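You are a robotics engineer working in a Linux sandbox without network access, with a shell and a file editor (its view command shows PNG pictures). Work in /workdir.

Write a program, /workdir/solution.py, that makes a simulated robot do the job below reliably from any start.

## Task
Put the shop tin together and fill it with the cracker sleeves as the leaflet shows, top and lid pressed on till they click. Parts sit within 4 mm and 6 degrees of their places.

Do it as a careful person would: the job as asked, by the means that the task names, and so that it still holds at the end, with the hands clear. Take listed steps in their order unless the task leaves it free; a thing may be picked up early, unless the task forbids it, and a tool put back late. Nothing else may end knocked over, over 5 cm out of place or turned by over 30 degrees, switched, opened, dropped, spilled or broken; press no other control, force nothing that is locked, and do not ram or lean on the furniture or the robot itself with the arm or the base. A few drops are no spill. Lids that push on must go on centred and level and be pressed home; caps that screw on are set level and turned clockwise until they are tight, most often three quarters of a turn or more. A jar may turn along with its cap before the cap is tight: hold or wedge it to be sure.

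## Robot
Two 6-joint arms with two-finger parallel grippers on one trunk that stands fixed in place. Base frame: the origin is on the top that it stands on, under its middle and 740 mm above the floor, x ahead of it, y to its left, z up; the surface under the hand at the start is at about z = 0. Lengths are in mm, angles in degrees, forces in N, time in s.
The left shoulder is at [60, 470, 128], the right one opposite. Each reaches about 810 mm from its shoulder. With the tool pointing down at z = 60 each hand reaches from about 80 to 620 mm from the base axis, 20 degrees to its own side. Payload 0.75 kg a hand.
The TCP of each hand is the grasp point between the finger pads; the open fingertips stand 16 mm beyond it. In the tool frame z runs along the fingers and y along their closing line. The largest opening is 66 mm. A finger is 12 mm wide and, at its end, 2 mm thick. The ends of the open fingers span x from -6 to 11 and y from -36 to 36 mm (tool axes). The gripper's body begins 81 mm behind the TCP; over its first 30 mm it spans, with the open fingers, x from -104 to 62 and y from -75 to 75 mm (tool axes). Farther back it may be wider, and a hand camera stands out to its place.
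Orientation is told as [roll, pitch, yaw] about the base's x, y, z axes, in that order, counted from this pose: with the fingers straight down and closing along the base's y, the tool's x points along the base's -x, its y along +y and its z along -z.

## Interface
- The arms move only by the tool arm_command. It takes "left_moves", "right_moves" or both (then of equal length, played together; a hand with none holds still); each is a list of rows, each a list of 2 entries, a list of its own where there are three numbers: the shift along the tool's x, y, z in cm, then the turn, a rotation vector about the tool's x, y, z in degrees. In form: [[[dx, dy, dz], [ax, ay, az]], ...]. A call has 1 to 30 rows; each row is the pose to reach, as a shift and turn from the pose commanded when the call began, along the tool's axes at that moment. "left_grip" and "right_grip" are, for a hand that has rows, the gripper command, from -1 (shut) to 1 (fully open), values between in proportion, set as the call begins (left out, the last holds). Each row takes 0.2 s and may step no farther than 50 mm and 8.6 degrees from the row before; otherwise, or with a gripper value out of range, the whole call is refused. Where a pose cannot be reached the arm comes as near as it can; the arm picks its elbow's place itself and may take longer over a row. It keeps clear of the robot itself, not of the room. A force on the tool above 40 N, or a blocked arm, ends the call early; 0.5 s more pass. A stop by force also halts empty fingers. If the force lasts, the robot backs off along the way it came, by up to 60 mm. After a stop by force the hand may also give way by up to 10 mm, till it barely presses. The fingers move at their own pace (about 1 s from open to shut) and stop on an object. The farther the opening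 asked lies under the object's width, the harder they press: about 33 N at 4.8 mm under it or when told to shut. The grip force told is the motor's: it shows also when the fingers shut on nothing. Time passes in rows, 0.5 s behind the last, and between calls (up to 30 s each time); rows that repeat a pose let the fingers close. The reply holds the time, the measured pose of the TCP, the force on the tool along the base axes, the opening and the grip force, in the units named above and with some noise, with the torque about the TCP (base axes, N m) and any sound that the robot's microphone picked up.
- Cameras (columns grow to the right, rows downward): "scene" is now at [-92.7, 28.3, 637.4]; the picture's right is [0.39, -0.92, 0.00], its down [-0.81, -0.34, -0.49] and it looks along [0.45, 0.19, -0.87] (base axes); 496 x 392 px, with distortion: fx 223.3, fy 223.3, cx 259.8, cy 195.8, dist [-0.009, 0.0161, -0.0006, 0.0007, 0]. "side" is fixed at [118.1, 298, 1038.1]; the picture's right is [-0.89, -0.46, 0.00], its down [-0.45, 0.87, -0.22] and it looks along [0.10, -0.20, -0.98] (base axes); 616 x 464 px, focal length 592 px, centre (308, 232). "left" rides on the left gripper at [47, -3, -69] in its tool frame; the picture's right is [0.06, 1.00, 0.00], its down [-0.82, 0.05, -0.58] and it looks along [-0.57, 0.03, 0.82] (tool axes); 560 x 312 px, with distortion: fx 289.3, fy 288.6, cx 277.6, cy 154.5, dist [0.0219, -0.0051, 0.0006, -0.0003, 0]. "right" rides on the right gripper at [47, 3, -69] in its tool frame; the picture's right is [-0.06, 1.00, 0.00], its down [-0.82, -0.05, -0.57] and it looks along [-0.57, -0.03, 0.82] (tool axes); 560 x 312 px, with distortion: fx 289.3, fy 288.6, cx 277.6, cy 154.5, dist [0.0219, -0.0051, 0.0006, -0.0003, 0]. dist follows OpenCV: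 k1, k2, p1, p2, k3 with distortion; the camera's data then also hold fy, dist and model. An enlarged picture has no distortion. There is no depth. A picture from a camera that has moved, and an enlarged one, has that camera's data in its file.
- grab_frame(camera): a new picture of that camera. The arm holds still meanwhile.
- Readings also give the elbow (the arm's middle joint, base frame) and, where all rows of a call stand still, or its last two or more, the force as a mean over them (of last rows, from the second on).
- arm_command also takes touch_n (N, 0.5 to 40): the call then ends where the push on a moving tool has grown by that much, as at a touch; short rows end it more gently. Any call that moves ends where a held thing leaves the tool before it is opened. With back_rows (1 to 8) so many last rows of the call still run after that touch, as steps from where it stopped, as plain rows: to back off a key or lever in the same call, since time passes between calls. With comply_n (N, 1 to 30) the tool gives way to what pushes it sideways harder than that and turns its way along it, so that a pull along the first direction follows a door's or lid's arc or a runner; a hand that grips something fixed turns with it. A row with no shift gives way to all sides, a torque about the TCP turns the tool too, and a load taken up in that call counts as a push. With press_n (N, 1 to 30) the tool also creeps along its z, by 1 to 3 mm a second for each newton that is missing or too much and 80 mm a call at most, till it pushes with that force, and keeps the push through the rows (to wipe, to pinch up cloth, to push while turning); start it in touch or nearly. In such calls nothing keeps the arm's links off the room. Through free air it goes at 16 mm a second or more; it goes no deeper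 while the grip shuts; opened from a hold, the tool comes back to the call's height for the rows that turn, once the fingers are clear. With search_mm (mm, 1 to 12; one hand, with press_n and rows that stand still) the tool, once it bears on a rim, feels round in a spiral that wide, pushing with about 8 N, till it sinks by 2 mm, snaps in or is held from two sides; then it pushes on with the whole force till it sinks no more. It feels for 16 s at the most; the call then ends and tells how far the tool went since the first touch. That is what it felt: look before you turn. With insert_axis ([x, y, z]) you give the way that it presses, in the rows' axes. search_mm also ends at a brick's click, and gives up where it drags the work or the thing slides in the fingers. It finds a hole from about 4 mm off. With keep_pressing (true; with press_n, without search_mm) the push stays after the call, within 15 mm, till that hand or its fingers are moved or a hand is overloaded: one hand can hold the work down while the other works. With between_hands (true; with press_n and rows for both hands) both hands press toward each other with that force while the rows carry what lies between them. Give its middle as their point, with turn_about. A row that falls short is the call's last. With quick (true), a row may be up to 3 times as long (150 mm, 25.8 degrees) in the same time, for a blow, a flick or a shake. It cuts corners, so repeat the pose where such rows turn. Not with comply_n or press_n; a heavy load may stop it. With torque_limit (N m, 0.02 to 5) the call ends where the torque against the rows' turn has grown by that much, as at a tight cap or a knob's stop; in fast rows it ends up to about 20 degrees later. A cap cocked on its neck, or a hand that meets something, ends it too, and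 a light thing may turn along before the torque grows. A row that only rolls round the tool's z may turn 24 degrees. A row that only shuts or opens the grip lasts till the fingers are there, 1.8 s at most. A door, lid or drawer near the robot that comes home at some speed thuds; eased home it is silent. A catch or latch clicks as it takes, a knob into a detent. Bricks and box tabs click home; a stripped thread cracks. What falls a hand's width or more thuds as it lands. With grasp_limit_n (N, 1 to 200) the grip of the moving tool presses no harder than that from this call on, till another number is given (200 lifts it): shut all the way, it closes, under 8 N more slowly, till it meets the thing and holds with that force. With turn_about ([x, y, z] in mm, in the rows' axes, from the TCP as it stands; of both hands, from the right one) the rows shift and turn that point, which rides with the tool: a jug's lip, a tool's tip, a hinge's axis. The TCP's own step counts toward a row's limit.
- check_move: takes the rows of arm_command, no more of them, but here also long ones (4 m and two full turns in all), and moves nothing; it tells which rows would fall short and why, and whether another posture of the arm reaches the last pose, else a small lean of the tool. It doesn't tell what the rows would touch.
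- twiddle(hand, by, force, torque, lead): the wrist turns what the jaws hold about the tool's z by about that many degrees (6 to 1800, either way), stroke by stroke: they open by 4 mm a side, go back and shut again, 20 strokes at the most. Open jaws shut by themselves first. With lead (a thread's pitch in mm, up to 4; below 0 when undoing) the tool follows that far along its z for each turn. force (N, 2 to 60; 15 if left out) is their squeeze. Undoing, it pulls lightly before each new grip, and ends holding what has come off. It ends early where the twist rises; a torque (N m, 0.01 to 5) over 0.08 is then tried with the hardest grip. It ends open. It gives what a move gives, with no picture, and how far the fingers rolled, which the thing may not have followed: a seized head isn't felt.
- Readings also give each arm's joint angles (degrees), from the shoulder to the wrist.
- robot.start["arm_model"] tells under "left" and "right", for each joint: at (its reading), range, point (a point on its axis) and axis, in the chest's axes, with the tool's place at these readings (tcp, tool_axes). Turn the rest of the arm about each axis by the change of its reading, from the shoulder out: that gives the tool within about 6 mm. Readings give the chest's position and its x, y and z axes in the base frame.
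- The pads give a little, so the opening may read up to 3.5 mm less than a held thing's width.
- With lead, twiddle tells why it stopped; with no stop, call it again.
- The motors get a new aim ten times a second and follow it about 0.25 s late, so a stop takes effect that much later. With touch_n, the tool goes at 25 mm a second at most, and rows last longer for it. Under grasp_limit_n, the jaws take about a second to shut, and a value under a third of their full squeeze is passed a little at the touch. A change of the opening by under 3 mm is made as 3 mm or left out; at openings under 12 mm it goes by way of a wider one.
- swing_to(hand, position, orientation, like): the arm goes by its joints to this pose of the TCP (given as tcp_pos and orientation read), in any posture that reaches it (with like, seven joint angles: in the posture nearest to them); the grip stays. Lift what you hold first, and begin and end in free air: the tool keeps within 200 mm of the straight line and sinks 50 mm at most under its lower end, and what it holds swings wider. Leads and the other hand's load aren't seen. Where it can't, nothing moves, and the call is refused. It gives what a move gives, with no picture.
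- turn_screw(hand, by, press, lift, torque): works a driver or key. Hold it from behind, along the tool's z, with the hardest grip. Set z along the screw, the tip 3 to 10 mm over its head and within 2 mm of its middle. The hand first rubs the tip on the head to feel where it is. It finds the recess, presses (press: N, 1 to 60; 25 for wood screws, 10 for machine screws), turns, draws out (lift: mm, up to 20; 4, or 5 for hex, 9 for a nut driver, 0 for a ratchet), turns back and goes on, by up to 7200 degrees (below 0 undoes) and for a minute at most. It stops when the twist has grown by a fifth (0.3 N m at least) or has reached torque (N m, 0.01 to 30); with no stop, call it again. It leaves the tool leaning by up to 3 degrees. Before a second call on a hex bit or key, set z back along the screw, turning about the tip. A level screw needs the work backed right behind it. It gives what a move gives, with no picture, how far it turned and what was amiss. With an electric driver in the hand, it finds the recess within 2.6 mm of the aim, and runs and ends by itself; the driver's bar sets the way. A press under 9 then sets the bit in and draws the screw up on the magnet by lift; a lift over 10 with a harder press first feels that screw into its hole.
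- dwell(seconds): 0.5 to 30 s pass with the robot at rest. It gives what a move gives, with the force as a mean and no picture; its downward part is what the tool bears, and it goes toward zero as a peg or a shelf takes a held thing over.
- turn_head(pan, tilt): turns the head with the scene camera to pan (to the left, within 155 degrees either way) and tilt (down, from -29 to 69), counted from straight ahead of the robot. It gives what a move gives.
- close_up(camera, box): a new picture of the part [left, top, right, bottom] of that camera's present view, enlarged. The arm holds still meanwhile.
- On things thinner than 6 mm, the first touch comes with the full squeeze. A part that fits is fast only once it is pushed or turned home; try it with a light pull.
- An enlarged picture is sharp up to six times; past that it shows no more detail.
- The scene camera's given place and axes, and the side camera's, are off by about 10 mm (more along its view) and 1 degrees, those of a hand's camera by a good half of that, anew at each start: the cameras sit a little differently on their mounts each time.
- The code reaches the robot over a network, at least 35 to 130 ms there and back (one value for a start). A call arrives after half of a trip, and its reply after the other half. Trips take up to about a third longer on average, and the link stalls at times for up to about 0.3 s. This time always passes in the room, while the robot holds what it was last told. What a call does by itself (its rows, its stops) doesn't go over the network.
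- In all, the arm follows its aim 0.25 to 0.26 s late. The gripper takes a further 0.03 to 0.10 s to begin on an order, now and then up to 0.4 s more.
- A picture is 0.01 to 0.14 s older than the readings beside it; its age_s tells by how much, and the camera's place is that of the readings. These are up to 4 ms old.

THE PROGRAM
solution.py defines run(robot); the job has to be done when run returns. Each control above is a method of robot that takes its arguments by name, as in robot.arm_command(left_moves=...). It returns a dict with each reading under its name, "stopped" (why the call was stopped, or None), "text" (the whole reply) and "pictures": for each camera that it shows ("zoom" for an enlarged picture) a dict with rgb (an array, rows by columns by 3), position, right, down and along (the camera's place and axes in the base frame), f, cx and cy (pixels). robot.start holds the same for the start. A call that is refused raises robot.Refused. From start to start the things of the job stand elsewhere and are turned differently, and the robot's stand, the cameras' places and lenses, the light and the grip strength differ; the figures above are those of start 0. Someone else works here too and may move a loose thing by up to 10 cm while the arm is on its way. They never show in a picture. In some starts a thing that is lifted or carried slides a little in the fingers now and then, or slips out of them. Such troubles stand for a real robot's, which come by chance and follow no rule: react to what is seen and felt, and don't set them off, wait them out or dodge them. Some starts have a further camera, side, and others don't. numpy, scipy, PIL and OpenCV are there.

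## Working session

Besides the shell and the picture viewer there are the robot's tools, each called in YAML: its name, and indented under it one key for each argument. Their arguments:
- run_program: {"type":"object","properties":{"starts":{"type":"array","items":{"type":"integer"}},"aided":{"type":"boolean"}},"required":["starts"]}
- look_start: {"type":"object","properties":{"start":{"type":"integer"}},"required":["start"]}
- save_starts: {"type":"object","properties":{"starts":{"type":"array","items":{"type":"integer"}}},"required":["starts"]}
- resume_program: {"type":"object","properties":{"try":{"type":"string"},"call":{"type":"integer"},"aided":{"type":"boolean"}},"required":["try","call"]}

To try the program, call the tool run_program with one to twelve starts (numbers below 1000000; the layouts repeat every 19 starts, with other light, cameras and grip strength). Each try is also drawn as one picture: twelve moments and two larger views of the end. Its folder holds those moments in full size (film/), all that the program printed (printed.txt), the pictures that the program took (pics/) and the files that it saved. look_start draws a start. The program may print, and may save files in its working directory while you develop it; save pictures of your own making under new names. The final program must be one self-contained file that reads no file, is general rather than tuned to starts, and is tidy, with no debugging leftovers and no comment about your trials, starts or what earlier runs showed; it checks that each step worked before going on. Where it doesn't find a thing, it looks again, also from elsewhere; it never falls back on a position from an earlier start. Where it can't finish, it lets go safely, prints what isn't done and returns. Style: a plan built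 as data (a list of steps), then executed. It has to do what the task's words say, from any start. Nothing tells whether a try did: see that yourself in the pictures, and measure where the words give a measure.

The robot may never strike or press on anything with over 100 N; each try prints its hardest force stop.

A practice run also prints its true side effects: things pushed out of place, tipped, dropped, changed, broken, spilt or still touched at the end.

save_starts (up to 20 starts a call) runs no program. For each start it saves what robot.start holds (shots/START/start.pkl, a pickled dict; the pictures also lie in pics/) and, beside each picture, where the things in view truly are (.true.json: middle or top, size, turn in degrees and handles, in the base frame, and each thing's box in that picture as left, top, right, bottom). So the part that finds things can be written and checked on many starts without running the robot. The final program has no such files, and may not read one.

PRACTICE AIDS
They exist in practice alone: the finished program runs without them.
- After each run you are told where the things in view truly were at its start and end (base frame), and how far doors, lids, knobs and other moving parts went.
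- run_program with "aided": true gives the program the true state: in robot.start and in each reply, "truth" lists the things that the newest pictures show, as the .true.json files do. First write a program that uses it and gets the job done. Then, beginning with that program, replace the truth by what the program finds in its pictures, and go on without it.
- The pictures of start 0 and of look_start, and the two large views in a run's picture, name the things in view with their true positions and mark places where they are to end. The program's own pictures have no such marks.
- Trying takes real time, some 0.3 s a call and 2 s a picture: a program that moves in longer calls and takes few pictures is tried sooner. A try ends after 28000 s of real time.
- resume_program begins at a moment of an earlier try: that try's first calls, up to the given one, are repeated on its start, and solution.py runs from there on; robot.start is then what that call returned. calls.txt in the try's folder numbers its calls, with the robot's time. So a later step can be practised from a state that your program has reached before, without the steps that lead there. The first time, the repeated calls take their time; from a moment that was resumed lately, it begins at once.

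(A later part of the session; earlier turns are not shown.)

```bash
cd /workdir && wc -l src/* && cat mk.sh
```

```text
   12 src/00_head.py
   93 src/10_geom.py
  103 src/12_solids.py
   61 src/15_arm.py
  354 src/20_fit.py
  114 src/30_models.py
  267 src/40_rig.py
  194 src/50_bench.py
   95 src/55_calibrate.py
  104 src/60_choose.py
  311 src/70_job.py
 1708 total
#!/bin/bash
# mk.sh [-x EXTRA.py] [-s STOPSTEP] [RUN STEP [STARTRUN]] : dev build
X=;S=99
while getopts x:s: o; do case $o in x) X=$OPTARG;; s) S=$OPTARG;; esac; done; shift $((OPTIND-1))
cat src/[0-8]*.py logwrap.py $X > solution.py; echo "STOP=$S" >> solution.py
if [ -n "$1" ]; then python - "$1" "$2" "${3:-$1}" >> solution.py <<'P'
import sys,pickle,base64,glob
g=lambda r:sorted(glob.glob('runs/'+r+'*'))[0]
k=int(sys.argv[2]);st=pickle.load(open(g(sys.argv[1])+'/states.pkl','rb'))[k];print('BLOB=%r'%base64.b64encode(pickle.dumps((pickle.load(open(g(sys.argv[3])+'/log.pkl','rb'))[0][3],st,k))));print('resume',g(sys.argv[1]),'at',st['n'],file=sys.stderr)
P
fi
python -c "import ast;ast.parse(open('solution.py').read())"
```

```bash
cd /workdir && cat src/00_head* src/10_geom* src/12_solids* src/15_arm*
```

```text
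import collections
import contextlib
import functools
import itertools

import cv2
import numpy as np
from scipy.optimize import least_squares
from scipy.spatial.distance import cdist
from scipy.spatial.transform import Rotation


# ---------------------------------------------------------------- geometry

UP = np.array([0.0, 0.0, 1.0])
TOOL_DOWN = np.diag([-1.0, 1.0, -1.0])


def unit(v):
    v = np.asarray(v, float)
    return v / np.maximum(np.linalg.norm(v, axis=-1, keepdims=True), 1e-9)


def rot(vector):
    """Rotation matrix of a rotation vector in degrees."""
    return Rotation.from_rotvec(np.radians(vector)).as_matrix()


def rotvec(matrix):
    return np.degrees(Rotation.from_matrix(matrix).as_rotvec())


def frame(position=(0, 0, 0), axes=np.eye(3)):
    """A pose, or a stack of poses, as homogeneous matrices."""
    pose = np.zeros(np.broadcast_shapes(np.shape(position)[:-1], np.shape(axes)[:-2]) + (4, 4))
    pose[..., :3, :3], pose[..., :3, 3], pose[..., 3, 3] = axes, position, 1
    return pose


def placed(x=0.0, y=0.0, z=0.0, yaw=0.0):
    return frame((x, y, z), rot([0, 0, yaw]))


def inv(pose):
    return frame(-pose[:3, :3].T @ pose[:3, 3], pose[:3, :3].T)


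def apply(pose, points):
    return np.asarray(points, float) @ pose[:3, :3].T + pose[:3, 3]


def wrap(angle, period=360.0):
    return (angle + period / 2) % period - period / 2


def heading(v):
    return float(np.degrees(np.arctan2(v[1], v[0])))


def yaw_of(pose):
    return heading(pose[:3, 0])


def tilt_of(pose):
    return float(np.degrees(np.arccos(np.clip(abs(pose[2, 2]), 0, 1))))


def moved(pose, twist, pivot):
    """The pose shifted by twist[:3] and turned by twist[3:] (degrees) about the pivot."""
    turn = rot(twist[3:])
    return frame(pivot + twist[:3] - turn @ pivot, turn) @ pose


def twist_between(start, end, pivot):
    step = end @ inv(start)
    return np.r_[apply(step, pivot) - pivot, rotvec(step[:3, :3])]


def tool_pose(position, orientation):
    return frame(position, Rotation.from_euler("xyz", orientation, degrees=True).as_matrix() @ TOOL_DOWN)


def orientation_of(pose):
    return Rotation.from_matrix(pose[:3, :3] @ TOOL_DOWN).as_euler("xyz", degrees=True)


def camera_pose(picture):
    u, _, vt = np.linalg.svd(np.array([picture["right"], picture["down"], picture["along"]], float).T)
    return frame(picture["position"], u @ vt)


def between(start, end, millimetres, degrees):
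    """Poses along the straight way from the start (left out) to the end, no farther apart than given."""
    twist = twist_between(start, end, start[:3, 3])
    count = int(max(np.linalg.norm(twist[:3]) / millimetres, np.linalg.norm(twist[3:]) / degrees)) + 1
    return np.array([moved(start, twist * (k + 1) / count, start[:3, 3]) for k in range(count)])


def freedom(shift, turn, axes=np.eye(3)):
    """Columns are twists of one standard deviation, along and about the given axes."""
    spread = np.zeros((6, 6))
    spread[:3, :3] = axes * np.broadcast_to(shift, 3)
    spread[3:, 3:] = axes * np.broadcast_to(turn, 3)
    return spread[:, np.abs(spread).sum(0) > 0]

# ---------------------------------------------------------------- solids, for clearance and lines of sight


class Box:
    def __init__(self, low, high, pose=np.eye(4)):
        self.low, self.high = np.array(low, float), np.array(high, float)
        self.pose, self.back = pose, inv(pose)
        self.corners = apply(pose, list(itertools.product(*zip(low, high))))

    def at(self, pose):
        return Box(self.low, self.high, pose @ self.pose)

    def distance(self, points):
        local = apply(self.back, points)
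        return outside(np.maximum(self.low - local, local - self.high))

    def span(self, origin, way):
        """Where lines, in the solid's own axes, enter and leave it."""
        a, b = (self.low - origin) / way, (self.high - origin) / way
        return np.minimum(a, b).max(-1), np.maximum(a, b).min(-1)

    def cuts(self, eye, points, beyond=False):
        """Whether the line of sight to each point (or on past it) runs through the solid."""
        origin = apply(self.back, eye)
        enter, leave = self.span(origin, apply(self.back, points) - origin + 1e-9)
        return (enter < leave) & (leave > 0) & (beyond | (enter < 1))


class Drum(Box):
    """A cylinder about the z axis of its pose."""

    def __init__(self, radius, bottom, top, pose=np.eye(4)):
        super().__init__([-radius, -radius, bottom], [radius, radius, top], pose)
        self.radius = radius

    def at(self, pose):
        return Drum(self.radius, self.low[2], self.high[2], pose @ self.pose)

    def distance(self, points):
        x, y, z = apply(self.back, points).T
        return outside(np.c_[np.hypot(x, y) - self.radius, np.maximum(self.low[2] - z, z - self.high[2])])

    def span(self, origin, way):
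        enter, leave = super().span(origin, way)
        square = (way[..., :2] ** 2).sum(-1)
        middle = -(way[..., :2] @ origin[:2]) / square
        half = np.sqrt(np.maximum(middle ** 2 - (origin[:2] @ origin[:2] - self.radius ** 2) / square, 0))
        return np.maximum(enter, middle - half), np.minimum(leave, middle + half)


class Balls:
    """A body made of spheres, each given as x, y, z and radius."""

    def __init__(self, *parts):
        self.balls = np.vstack(parts)
        self.centres, self.radii = self.balls[:, :3], self.balls[:, 3]
        self.corners = np.vstack([self.centres + sign * self.radii[:, None] for sign in (-1, 1)])

    def distance(self, points):
        return (cdist(points, self.centres) - self.radii).min(1)

    def cuts(self, eye, points, beyond=False):
        way, to = points - eye, self.centres - eye
        length = np.linalg.norm(way, axis=-1, keepdims=True)
        along = way @ to.T / length
        hit = (to ** 2).sum(1) - along ** 2 < self.radii ** 2
        return (hit & (along > 0) & (beyond | (along < length)) & ((to ** 2).sum(1) > (self.radii + 12) ** 2)).any(-1)

    def clearance(self, solids, enough=40.0):
        """The narrowest gap to any of the solids."""
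        gap = enough
        for solid in solids:
            low, high = solid.corners.min(0), solid.corners.max(0)
            near = np.maximum(low - self.centres, self.centres - high).max(1) < self.radii + max(gap, 0)
            if near.any():
                gap = min(gap, (solid.distance(self.centres[near]) - self.radii[near]).min())
        return gap


def outside(gaps):
    return np.linalg.norm(np.maximum(gaps, 0), axis=-1) + np.minimum(gaps.max(-1), 0)


def bar(start, end, radius):
    """A row of spheres between two points, or between two stacks of points."""
    count = int(np.linalg.norm(np.subtract(end, start), axis=-1).max() / radius) + 2
    centres = np.linspace(start, end, count).reshape(-1, 3)
    return np.c_[centres, np.full(len(centres), radius)]


def balls_at(poses, balls):
    """The spheres as they lie in one pose, or in all of a stack of poses."""
    poses = np.reshape(poses, (-1, 4, 4))
    centres = balls[:, :3] @ np.swapaxes(poses[:, :3, :3], 1, 2) + poses[:, None, :3, 3]
    return np.c_[centres.reshape(-1, 3), np.tile(balls[:, 3], len(poses))]


def cut_by(solids, eye, points, beyond=False):
    hit = np.zeros(np.shape(points)[:-1], bool)
    for solid in solids:
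        hit |= solid.cuts(eye, points, beyond)
    return hit

# ---------------------------------------------------------------- kinematics

JOINTS = [0, 1, 3, 4, 5, 6]


class Chain:
    """Forward and inverse kinematics of one arm, built from the robot's own arm model."""

    def __init__(self, model, chest):
        self.zero = np.array(model["at"])[JOINTS]
        self.low, self.high = np.array(model["range"])[JOINTS].T
        self.points = apply(chest, np.array(model["point"])[JOINTS])
        self.axes = unit(np.array(model["axis"])[JOINTS] @ chest[:3, :3].T)
        u, _, vt = np.linalg.svd(np.array(model["tool_axes"]).T)
        self.tool = chest @ frame(model["tcp"], u @ vt)

    def forward(self, angles):
        """The tool's pose and the places of the joints, for one set of joint angles or a stack of them."""
        pose, places = np.eye(4), []
        for point, axis, turn in zip(self.points, self.axes, np.moveaxis(angles - self.zero, -1, 0)):
            axes = rot(np.multiply.outer(turn, axis))
            pose = pose @ frame(point - axes @ point, axes)
            places.append(pose[..., :3, :3] @ point + pose[..., :3, 3])
        return pose @ self.tool, places

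    def inverse(self, poses, offsets=0.0):
        """Elbow-up joint angles for a stack of tool poses, and each one's margin to the limits (degrees)."""
        poses = np.asarray(poses).reshape(-1, 4, 4)
        shoulder, elbow, wrist = self.points[[1, 2, 4]]
        upper, fore = np.linalg.norm(elbow - shoulder), np.linalg.norm(wrist - elbow)
        ahead = unit((wrist - shoulder) * [1, 1, 0])
        sense = np.sign(self.axes[1] @ np.cross(ahead, UP))
        steps = poses @ inv(self.tool)
        to = steps[:, :3, :3] @ wrist + steps[:, :3, 3] - shoulder
        span = np.linalg.norm(to, axis=1)
        bend = np.arccos(np.clip((span ** 2 - upper ** 2 - fore ** 2) / (2 * upper * fore), -1, 1))
        rise = np.arcsin(to[:, 2] / span) + np.arctan2(fore * np.sin(bend), upper + fore * np.cos(bend))
        rise0, slope0 = (np.arctan2(v[2], v @ ahead) for v in (elbow - shoulder, wrist - elbow))
        turns = np.zeros((len(poses), 6))
        turns[:, 0] = signed_angle(ahead, to, self.axes[0])
        turns[:, 1] = sense * (rise - rise0)
        turns[:, 2] = sense * (rise - bend - slope0) - turns[:, 1]
        about = lambda joint: Rotation.from_rotvec(turns[:, joint, None] * self.axes[joint])
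        rest = (about(0) * about(1) * about(2)).inv() * Rotation.from_matrix(steps[:, :3, :3])
        roll, pitch, spin = self.axes[3:]
        aimed = rest.apply(spin)
        turns[:, 3] = signed_angle(spin, aimed, roll)
        turns[:, 4] = signed_angle(spin, about(3).inv().apply(aimed), pitch)
        turns[:, 5] = signed_angle(pitch, ((about(3) * about(4)).inv() * rest).apply(pitch), spin)
        angles = wrap(self.zero + np.degrees(turns))
        read = angles - offsets
        margin = np.minimum.reduce([np.minimum(read - self.low, self.high - read).min(1), np.degrees(bend) - 14,
                                    read[:, 4] - 15, 110 - abs(read[:, 3])])
        return angles, margin


def signed_angle(start, end, axis):
    """The turn about the axis (radians) that takes the one direction toward the other."""
    along = (np.asarray(start) @ axis) * (np.asarray(end) @ axis)
    return np.arctan2(np.cross(start, end) @ axis, (start * end).sum(-1) - along)
```

```bash
cd /workdir && cat src/20_fit* src/30_models*
```

```text
# ---------------------------------------------------------------- pictures and model fitting


def soft(x, low, high):
    return np.clip((x - low) / (high - low), 0, 1)


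class View:
    """A pinhole camera in its pose, and the solids that stand in its way."""

    def __init__(self, picture, pose, blockers=()):
        self.f, self.centre = picture["f"], np.array([picture["cx"], picture["cy"]])
        self.size = np.array(picture["rgb"].shape[1::-1])
        self.pose, self.blockers = pose, list(blockers)

    def depth(self, points):
        return apply(inv(self.pose), points)[..., 2]

    def project(self, points):
        local = apply(inv(self.pose), points)
        return self.centre + self.f * local[..., :2] / np.maximum(local[..., 2:], 1.0)

    def ray(self, pixels):
        flat = (np.asarray(pixels, float) - self.centre) / self.f
        return np.concatenate([flat, np.ones_like(flat[..., :1])], -1) @ self.pose[:3, :3].T

    def on_plane(self, pixels, height):
        ray, eye = self.ray(pixels), self.pose[:3, 3]
        return eye + ray * (height - eye[2]) / np.minimum(ray[..., 2:], -1e-3)

    def inside(self, pixels, margin=3):
        return ((pixels >= margin) & (pixels <= self.size - 1 - margin)).all(-1)


class Shot(View):
    """An undistorted picture, balanced so that the table is grey."""

    def __init__(self, picture, pose, white, blockers=()):
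        super().__init__(picture, pose, blockers)
        self.rgb = picture["rgb"].astype(np.float32) / np.float32(white)
        self.layers = {}

    def layer(self, name, grain=0):
        """A derived picture: smoothed, a colour's mask, that mask with gaps of a grain filled, or a slope."""
        if (name, grain) not in self.layers:
            if name == "smooth":
                layer = cv2.GaussianBlur(self.rgb, (0, 0), 0.9)
            elif name == "tone":
                layer = np.sqrt(self.layer("smooth") + 4)
            elif isinstance(name, tuple):
                layer = cv2.Sobel(self.layer(name[0], grain), cv2.CV_32F, *name[1:], scale=0.125)
            elif grain:
                disc = cv2.getStructuringElement(cv2.MORPH_ELLIPSE, (2 * grain + 1,) * 2)
                layer = cv2.GaussianBlur(cv2.morphologyEx(self.layer(name), cv2.MORPH_CLOSE, disc), (0, 0), grain / 4)
            else:
                layer = likeness(np.log(self.layer("smooth") + 8), name).astype(np.float32)
            self.layers[name, grain] = layer
        return self.layers[name, grain]

    def sample(self, name, pixels, grain=0):
        return sample(self.layer(name, grain), pixels)

    def along(self, name, pixels, normal, grain=0):
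        """A layer's values at the pixels, each as a mean along an edge with the given normal."""
        beside = pixels + np.linspace(-4, 4, 5)[:, None, None, None] * normal[..., ::-1] * [1, -1]
        return np.atleast_3d(self.sample(name, beside, grain).mean(0))

    def slope(self, name, pixels, normal, grain=0):
        """A layer's change per pixel across such edges."""
        across, down = (self.along((name, *order), pixels, normal, grain) for order in ((1, 0), (0, 1)))
        return across * normal[..., :1] + down * normal[..., 1:]


def sample(layer, pixels):
    flat = pixels.reshape(-1, pixels.shape[-2], 2).astype(np.float32)
    values = cv2.remap(layer, flat[..., 0], flat[..., 1], cv2.INTER_LINEAR, borderMode=cv2.BORDER_REPLICATE)
    return values.reshape(pixels.shape[:-1] + values.shape[2:])


# The tint of each material: the logarithms of red and of blue over green, with the table as grey.
TINTS = {"blue": (-0.42, 0.42), "red": (1.0, -0.18), "pink": (0.5, 0.34), "green": (-0.19, -0.38),
         "brown": (0.17, -0.24)}
PALE = {"paper": (4.92, 5.04), "white": (4.0, 4.3)}


def likeness(logs, colour):
    """How much each pixel looks like the material."""
    tint = logs[..., [0, 2]] - logs[..., [1]]
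    if colour in PALE:
        return soft(logs[..., 1], *PALE[colour]) * soft(-np.linalg.norm(tint - [0.04, -0.05], axis=-1), -0.2, -0.1)
    wanted = np.array(TINTS[colour])
    return soft(tint @ wanted / (wanted @ wanted), 0.22, 0.55) * soft(unit(tint) @ unit(wanted), 0.84, 0.94)


def line(start, end, step=3.0):
    """Points along a straight edge, each followed by its direction."""
    start, end = np.array(start, float), np.array(end, float)
    count = max(1, int(round(np.linalg.norm(end - start) / step)))
    share = (np.arange(count)[:, None] + 0.5) / count
    return np.hstack([start + share * (end - start), np.tile(unit(end - start), (count, 1))])


def circle(radius, height, step=2.5):
    angle = np.linspace(0, 2 * np.pi, int(2 * np.pi * radius / step), endpoint=False)
    c, s = np.cos(angle), np.sin(angle)
    return np.c_[radius * c, radius * s, height + 0 * c, -s, c, 0 * c]


def outline(x, y, z):
    ring = [[-x, -y, z], [x, -y, z], [x, y, z], [-x, y, z]]
    return np.vstack([line(ring[k - 1], ring[k]) for k in range(4)])


def edges_at(pose, edges):
    return np.hstack([apply(pose, edges[:, :3]), edges[:, 3:] @ pose[:3, :3].T])


def rim_of(edges, solids, eye, width, depth):
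    """The edge points that lie no deeper than given behind the solids, and on which side free air is."""
    if np.isfinite(depth):
        edges = edges[~cut_by(solids, eye, edges[:, :3] - depth * unit(edges[:, :3] - eye))]
    aside = unit(np.cross(edges[:, :3] - eye, edges[:, 3:]))
    solid = [cut_by(solids, eye, edges[:, :3] + sign * width * aside, True) for sign in (-1, 1)]
    return edges, solid[0].astype(int) - solid[1]


class Model:
    """A kind of thing: the edges by which it is recognised, its solids and its colour.

    It is searched for in the given yaws and looks much the same every period (degrees). A find must reach
    the merit `enough`, a fit in a known place the score `sure`.
    """

    clear, rough = False, 0.0

    def __init__(self, edges, solids, colour, yaws=(0,), period=360, enough=0.55, sure=0.25):
        self.edges, self.solids, self.colour = np.vstack(edges), solids, colour
        self.yaws, self.period, self.enough, self.sure = yaws, period, enough, sure
        corners = np.vstack([solid.corners for solid in solids])
        self.bounds = Box(corners.min(0), corners.max(0))
        self.height = self.bounds.high[2]
        sides = [np.linspace(a, b, int((b - a) / 14) + 2) for a, b in zip(self.bounds.low, self.bounds.high)]
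        grid = np.array(list(itertools.product(*sides)))
        gaps = np.min([solid.distance(grid) for solid in solids], axis=0)
        self.skin = np.pad(grid[(gaps < 2) & (gaps > -12)], ((0, 0), (0, 1)), constant_values=2)
        middle = self.bounds.corners.mean(0)
        self.cloud = middle + 0.88 * (np.random.default_rng(0).permutation(self.skin)[:140, :3] - middle)

    def at(self, pose):
        return [solid.at(pose) for solid in self.solids]

    def corners(self, pose):
        return apply(pose, self.bounds.corners)

    def visible(self, eye):
        """The edge points seen from the eye, and on which side of each lies free air (0: neither)."""
        return rim_of(self.edges, self.solids, eye, 0.7, 0.6)

    def evidence(self, shot, pixels, normal, air, scale):
        """The strength of the edge at each place along the search lines, and how well it suits this thing."""
        strength = np.linalg.norm(shot.slope("tone", pixels, normal), axis=-1)
        before, after = (shot.sample(self.colour, pixels + sign * 2.2 * normal) for sign in (-1, 1))
        unlike = 0.1 if self.colour == "white" else 0.7
        agrees = np.where(air > 0, before * (1 - unlike * after),
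                          np.where(air < 0, after * (1 - unlike * before), 0.4 * (before + after)))
        return strength, saturated(strength, 0.13) * agrees


def saturated(value, half):
    return value ** 2 / (value ** 2 + half ** 2)


class Glass(Model):
    """A clear plate, known by the way that it dims and tints what lies behind its outline."""

    clear = True

    def visible(self, eye):
        edges, air = rim_of(self.edges, self.solids, eye, 0.4, np.inf)
        return edges[air != 0], air[air != 0]

    def evidence(self, shot, pixels, normal, air, scale):
        inner, outer = (shot.along("smooth", pixels + sign * 2.6 * air[..., None] * normal, normal) for sign in (-1, 1))
        tint = np.array([0.83, 1.0, 1.0])
        added = inner - 0.54 * outer
        sheen = np.clip(added @ tint / (tint @ tint), 26, 75)[..., None]
        expected = 0.54 * outer + sheen * tint
        change = np.sqrt(outer + 4) - np.sqrt(expected + 4)
        strength = np.maximum((shot.slope("tone", pixels, normal) * air[..., None] * unit(change)).sum(-1), 0)
        misfit = np.linalg.norm(inner - expected, axis=-1) / (2 + 0.12 * np.linalg.norm(outer - expected, axis=-1))
        return strength, saturated(strength, 0.07) * np.exp(-0.5 * misfit ** 2)


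class Sleeve(Model):
    """A stack of ragged crackers in clear film, known by the outline of its colour and by the rosette on top."""

    rough = 2.0

    def __init__(self, colour, rosette):
        super().__init__([circle(25, 2), circle(22.5, 119)], [Drum(25, 0, 126)], colour, enough=0.85, sure=0.42)
        self.stack, self.rosette, self.ring = [Drum(25, 1, 119)], rosette, circle(11, 120.5, 0.5)

    def visible(self, eye):
        beside = heading(eye) + np.array([-1, 1]) * np.degrees(np.arccos(min(25 / np.hypot(*eye[:2]), 1)))
        flanks = [edges_at(placed(yaw=yaw), line([25.5, 0, 4], [25.5, 0, 116])) for yaw in beside]
        edges, air = rim_of(np.vstack([self.edges] + flanks), self.stack, eye, 2.5, np.inf)
        ring = self.ring[unit(eye - self.ring[:, :3])[:, 2] > 0.5]
        return np.vstack([edges[air != 0], ring]), np.r_[air[air != 0], np.full(len(ring), -1)]

    def evidence(self, shot, pixels, normal, air, scale):
        grain = int(np.clip(3.5 / scale, 2, 14))
        own, other = (shot.slope(colour, pixels, normal, grain)[..., 0] for colour in (self.colour, self.rosette))
        strength = np.maximum(air * (other - own), 0)
        return strength, saturated(strength * (grain / 4 + 0.8), 0.12)


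Sight = collections.namedtuple("Sight", "points pixels pixel normal air push")
Matches = collections.namedtuple("Matches", "slopes offsets weights pixel points")
Fit = collections.namedtuple("Fit", "pose score count information")


def sight(view, model, pose):
    """The model's edge points in view: where they appear, and how far each shifts across its edge per mm."""
    eye = view.pose[:3, 3]
    edges, air = model.visible(apply(inv(pose), eye))
    edges = edges_at(pose, edges)
    points = edges[:, :3]
    pixels, pixel = view.project(points), view.depth(points) / view.f
    rate = lambda way: (view.project(points + 0.1 * way) - pixels) * pixel[:, None] / 0.1
    along = rate(edges[:, 3:])
    keep = view.inside(pixels) & (pixel * view.f > 30) & (np.linalg.norm(along, axis=1) > 0.25)
    keep[keep] = ~cut_by(view.blockers, eye, points[keep])
    normal = unit(np.c_[-along[:, 1], along[:, 0]])
    push = np.stack([(rate(axis) * normal).sum(1) for axis in np.eye(3)], 1)
    return Sight(*(values[keep] for values in (points, pixels, pixel, normal, air, push)))


def slopes_about(points, push, pivot):
    return np.hstack([push, np.radians(np.cross(points - pivot, push))])


def find_edges(shot, model, pose, pivot, reach):
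    """Searches across each visible edge of the model, up to reach mm, for candidates in the picture."""
    points, pixels, pixel, normal, air, push = sight(shot, model, pose)
    if not len(points):
        return None
    reach += 1.5 * model.rough
    steps = int(np.clip(reach / np.median(pixel) / 0.7, 5, 90))
    offsets = np.linspace(-reach, reach, 2 * steps + 1)
    search = pixels[:, None] + (offsets / pixel[:, None])[..., None] * normal[:, None]
    strength, weight = model.evidence(shot, search, normal[:, None], air[:, None], np.median(pixel))
    left, mid, right = strength[:, :-2], strength[:, 1:-1], strength[:, 2:]
    weight = (weight * shot.inside(search, 2))[:, 1:-1] * ((mid > left) & (mid >= right))
    exact = offsets[1:-1] + reach / steps * 0.5 * (left - right) / np.minimum(left - 2 * mid + right, -1e-6)
    best = np.argsort(-weight, axis=1)[:, :8]
    return Matches(slopes_about(points, push, pivot), np.take_along_axis(exact, best, 1),
                   np.take_along_axis(weight, best, 1), np.maximum(pixel, model.rough), points)


def agreement(matches, shifts, blur):
    """For each hypothesis and edge point, the weight and the offset of its best candidate."""
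    width = np.maximum(blur, 0.8 * matches.pixel)[:, None]
    value = matches.weights * np.exp(-0.5 * ((matches.offsets - shifts[..., None]) / width) ** 2)
    best = value.argmax(-1)
    return value.max(-1), matches.offsets[np.arange(len(width)), best]


def best_step(matches, spread, state, blur, scatter):
    """The change of state that lays the edges best on their candidates: random starts, then annealing."""
    slopes = matches.slopes @ spread
    count, size = slopes.shape
    doubt = count / 150
    trials = np.zeros((1, size))
    if scatter:
        trials = np.vstack([trials, np.random.default_rng(0).normal(size=(3000, size)) * scatter])
        grid, some = np.arange(-60, 61) * blur / 3, np.arange(0, count, count // 700 + 1)
        table = agreement(Matches(*(part[some] for part in matches)), grid[:, None], blur)[0] * count / len(some)
        cells = np.clip(np.rint(trials @ slopes[some].T / (blur / 3)) + 60, 0, 120).astype(int)
        merit = table[cells, np.arange(len(some))].sum(1) - 0.5 * doubt * ((trials + state) ** 2).sum(1)
        trials = trials[np.r_[0, np.argsort(-merit)[:24]]]
    for width in np.repeat(blur * 0.55 ** np.arange(4), 3):
        weight, offset = agreement(matches, trials @ slopes.T, width)
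        weight = weight / np.maximum(width, 0.8 * matches.pixel) ** 2
        normal = np.einsum("tn,ni,nj->tij", weight, slopes, slopes, optimize=True) + doubt * np.eye(size)
        trials = np.linalg.solve(normal, ((weight * offset) @ slopes - doubt * state)[..., None])[..., 0]
    merit = agreement(matches, trials @ slopes.T, width)[0].sum(1) - 0.5 * doubt * ((trials + state) ** 2).sum(1)
    return trials[merit.argmax()]


def fit(shots, model, guess, spread, pivot=None):
    """The pose, near the guess and within the given freedom, in which the model matches the shots."""
    pivot = guess[:3, 3] if pivot is None else pivot
    arms = model.corners(guess) - pivot
    sway = spread[:3].T[:, None] + np.cross(np.radians(spread[3:].T[:, None]), arms)
    doubt = float(np.sqrt((sway ** 2).sum((0, 2)).mean() / 2))
    stages = [(2.5 * doubt + 2, max(doubt / 3.5, 0.8), 1.0), (doubt + 2, max(doubt / 7, 0.7), 0.3), (2.0, 0.5, 0),
              (1.5, 0.3, 0)]
    state, pose = np.zeros(spread.shape[1]), guess
    for reach, blur, scatter in stages:
        centre = pivot + (spread @ state)[:3]
        found = [m for m in (find_edges(shot, model, pose, centre, reach) for shot in shots) if m is not None]
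        if not found:
            return Fit(guess, 0.0, 0, np.zeros((6, 6)))
        matches = Matches(*(np.concatenate([pad(part, name) for part in parts])
                            for name, parts in zip(Matches._fields, zip(*found))))
        step = best_step(matches, spread, state, blur, scatter)
        state = state + step
        pose = moved(guess, spread @ state, pivot)
    weight = agreement(matches, matches.slopes @ spread @ step, 0.3)[0]
    slopes = slopes_about(matches.points, matches.slopes[:, :3], pose[:3, 3])
    information = (slopes.T * weight / np.maximum(matches.pixel, 0.3) ** 2) @ slopes / 10
    return Fit(pose, float(weight.mean()), len(weight), information)


def pad(part, name):
    return np.pad(part, ((0, 0), (0, 8 - part.shape[1]))) if name in ("offsets", "weights") else part


def search(shot, parts, spots, yaws, claimed=()):
    """Poses on the table, best first, in which the parts (models with their places in a group) cover their colours.

    What lies behind a blocker doesn't count against a pose; what a claimed solid covers doesn't count at all.
    The same colour far around, as of a wall, counts against it.
    """
    eye, first = shot.pose[:3, 3], parts[0][0]
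    coarse = np.stack(np.meshgrid(*(np.arange(1.5, n, 4) for n in shot.size)), -1)
    floor = shot.on_plane(coarse.reshape(-1, 2), 0)
    hidden, taken = (cv2.resize(np.float32(cut_by(solids, eye, floor)).reshape(coarse.shape[:2]), tuple(shot.size))
                     for solids in (shot.blockers, claimed))
    mask = np.max([shot.layer(model.colour, 2) for model, _ in parts], axis=0)
    merit = np.maximum(mask - 0.4, (mask - 0.4) * (1 - hidden)) * (1 - cv2.dilate(taken, np.ones((5, 5))))
    cloud = np.vstack([apply(pose, model.cloud) for model, pose in parts])
    rim = outline(*(first.bounds.high[:2] + 14), 0)[::5, :3]

    def merits(points):
        pixels = shot.project(spots[:, None] + points)
        return sample(merit, pixels) * shot.inside(pixels, 0)

    spots = spots[sample(cv2.blur(np.maximum(merit, 0), (21, 21)), shot.project(spots + cloud.mean(0) * UP)) > 0.02]
    if not len(spots):
        return
    scores = []
    for yaw in yaws:
        inner, outer = (apply(placed(yaw=yaw), points) for points in (cloud, rim))
        near = (spots - eye)[:, :2] @ outer[:, :2].T < 0
        scores.append(merits(inner).mean(1) - 1.5 * (np.maximum(merits(outer), 0) * near).sum(1) / near.sum(1))
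    window = int(2.5 * np.linalg.norm(np.ptp(cloud, axis=0)) * shot.f / np.median(shot.depth(spots))) + 1
    around = sample(cv2.blur(mask, (window, window)), shot.project(spots + cloud.mean(0) * UP))
    scores, best = np.max(scores, axis=0) - 0.6 * np.maximum(around - 0.15, 0), np.argmax(scores, axis=0)
    while scores.max() > 0:
        k = scores.argmax()
        yield scores[k], placed(*spots[k], yaws[best[k]])
        scores[np.linalg.norm(spots - spots[k], axis=1) < first.bounds.high[:2].mean()] = 0

# ---------------------------------------------------------------- the parts (mm, origin under the middle)


def tin_models():
    """The tin, and its windows alone. Wall 0 faces its -y, the others follow anticlockwise; wall 2 is solid."""
    edges, windows, solids = [], [], [Box([-68, -68, 0], [68, 68, 4])]
    for wall in range(4):
        lines = [line([-65, -65, 115], [65, -65, 115]), line([-68, -68, 115], [68, -68, 115]),
                 line([-68, -68, 0], [68, -68, 0], 5), line([-68, -68, 0], [-68, -68, 100])]
        boxes = [Box([-69, -70.7, 104], [69, -68, 108])]
        turn = placed(yaw=90 * wall)
        if wall != 2:
            for y in (-68, -65):
                ring = [[-44, y, 24], [44, y, 24], [44, y, 96], [-44, y, 96]]
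                windows += [edges_at(turn, line(ring[k - 1], ring[k], 4)) for k in range(4)]
            boxes += [Box([-68, -68, 0], [68, -65, 24]), Box([-68, -68, 96], [68, -65, 115]),
                      Box([-68, -68, 0], [-44, -65, 115]), Box([44, -68, 0], [68, -65, 115]),
                      Box([-56, -60.3, 0], [-45, -57.3, 113]), Box([45, -60.3, 0], [56, -57.3, 113])]
        else:
            boxes.append(Box([-68, -68, 0], [68, -65, 115]))
        edges.append(edges_at(turn, np.vstack(lines)))
        solids += [box.at(turn) for box in boxes]
    return Model(edges + windows, solids, "blue", range(0, 90, 9), 90), Model(windows, solids, "blue")


def box_edges(x, y, height):
    posts = [line([i * x, j * y, 0], [i * x, j * y, height]) for i in (-1, 1) for j in (-1, 1)]
    return [outline(x, y, 0), outline(x, y, height)] + posts


def plate_model(kind, width, height, colour):
    x = width / 2
    return kind(box_edges(x, 1.5, height), [Box([-x, -1.5, 0], [x, 1.5, height])], colour)


def block_model():
    slots = [line([-50, y + side, 34], [50, y + side, 34]) for y in SLOTS for side in (-2.5, 2.5)]
    return Model(box_edges(50, 108, 34) + slots, [Box([-50, -108, 0], [50, 108, 34])], "brown", range(0, 360, 9), 180)


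def top_model():
    collar = [Box([42.1, -5.5, 32], [44.2, 5.5, 50.1], placed(yaw=yaw)) for yaw in range(0, 360, 15)]
    return Model(box_edges(72, 72, 32) + [circle(44.6, 50.3), circle(42, 50.3)],
                 [Box([-72, -72, 0], [72, 72, 32])] + collar, "blue", range(0, 90, 9), 90, sure=0.2)


def leaflet_model():
    slope = frame((0, -94, 8), rot([-30, 0, 0]))
    ring = apply(slope, [[-210, 0, 0], [210, 0, 0], [210, 0, 297], [-210, 0, 297]])
    return Model([line(ring[k - 1], ring[k], 6) for k in range(4)], [Box([-210, 0, 0], [210, 4, 297], slope)], "paper",
                 range(-120, -59, 6), enough=0.45)


SLOTS = (-90, -45, 0, 45, 90)
TIN, WINDOWS = tin_models()
BLOCK, TOP, LEAFLET = block_model(), top_model(), leaflet_model()
PANE = plate_model(Glass, 104, 124, None)
WHITE, BROWN = plate_model(Model, 118, 100, "white"), plate_model(Model, 118, 100, "brown")
PINK, GREEN = Sleeve("pink", "green"), Sleeve("green", "pink")
LID = Model([circle(49, 0), circle(49, 16.5)], [Drum(49, 0, 16.5), Drum(12.5, 16.5, 40)], "red")


def grasps(points, yaws, tilts):
    """Tool poses at points of a part, turned about its upright axis and tilted about the closing line."""
    return np.array([placed(yaw=yaw) @ frame(point, rot([0, tilt, 0]) @ TOOL_DOWN)
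                     for point in points for yaw in yaws for tilt in tilts])


# How a kind of part is handled: the jaws' opening to take it, their range while they hold it and their opening to
# let it go, the squeeze, how it may sway about the tool's axes, the heights of its foot above the tin and where it
# enters, the turns about its upright axis that leave it the same, and whether it stands loose in its seat.
Kind = collections.namedtuple("Kind", "model grasps opening held release squeeze sway hover entry turns loose")
HALF, QUARTER, ANY = (0, 180), (0, 90, 180, 270), range(0, 360, 15)
TILTS = (0, 12, -12, 24, -24, 36, -36, 48, -48, 60, -60)
PLATE = Kind(None, None, opening=26, held=(0.7, 6), release=12, squeeze=200, sway=(0.4, 1.5, 0.4), hover=146,
             entry=128, turns=HALF, loose=False)
STACK = Kind(None, grasps([(0, 0, 122)], ANY, TILTS), opening=66, held=(38, 54), release=57, squeeze=6,
             sway=(0.15, 0.15, 0.15), hover=146, entry=130, turns=ANY, loose=True)
KINDS = {
    "pane": PLATE._replace(model=PANE, grasps=grasps([(x, 0, 115) for x in (0, -18, 18)], HALF, TILTS), release=10,
                           hover=134, entry=115),
    "white divider": PLATE._replace(model=WHITE, grasps=grasps([(-22, 0, 91), (22, 0, 91)], HALF, TILTS)),
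    "brown divider": PLATE._replace(model=BROWN, grasps=grasps([(-28, 0, 91), (28, 0, 91)], HALF, TILTS)),
    "pink sleeve": STACK._replace(model=PINK),
    "green sleeve": STACK._replace(model=GREEN),
    "top": Kind(TOP, grasps([(0, -43.3, 53), (0, 43.3, 53)], ANY, (0, 8, -8, 16, -16, 24, -24)), opening=22,
                held=(0.7, 6), release=14, squeeze=200, sway=(1, 1.5, 2), hover=148, entry=115, turns=QUARTER,
                loose=False),
    "lid": Kind(LID, grasps([(0, 0, 37)], ANY, TILTS), opening=50, held=(18, 29), release=44, squeeze=200,
                sway=(1, 1.5, 1), hover=175, entry=156, turns=ANY, loose=False),
}

# Where open fingers press on the very middle of a part: wedged into the top's collar, or astride the lid's knob.
PRESSES = {"top": (grasps([(0, 0, 54)], ANY, TILTS), 66),
           "lid": (grasps([(0, 0, 17)], ANY, TILTS) @ placed(z=-16), 46)}

# Seats are in the tin's axes: its solid wall is the back one, at +y.
Step = collections.namedtuple("Step", "action what kind seat", defaults=(None, None))
PLAN = [
    Step("look_round", "find the tin"),
    Step("calibrate", "calibrate the hands and cameras on the tin"),
    Step("take_stock", "find the parts"),
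    Step("fit_in", "fit the front pane", "pane", placed(0, -61.5, 4)),
    Step("fit_in", "fit the right pane", "pane", placed(61.5, 0, 4, 90)),
    Step("fit_in", "fit the left pane", "pane", placed(-61.5, 0, 4, 90)),
    Step("fit_in", "fit the white divider", "white divider", placed(0, 0, 4)),
    Step("fit_in", "fit the brown divider", "brown divider", placed(0, 0, 4, 90)),
    Step("fit_in", "put a pink sleeve in at the back left", "pink sleeve", placed(-31, 31, 4)),
    Step("fit_in", "put a pink sleeve in at the front right", "pink sleeve", placed(31, -31, 4)),
    Step("fit_in", "put a green sleeve in at the back right", "green sleeve", placed(31, 31, 4)),
    Step("fit_in", "put a green sleeve in at the front left", "green sleeve", placed(-31, -31, 4)),
    Step("press_on", "put the top on and press it till it clicks", "top", placed(0, 0, 105.5)),
    Step("press_on", "put the lid on and press it till it clicks", "lid", placed(0, 0, 143.5)),
]
```

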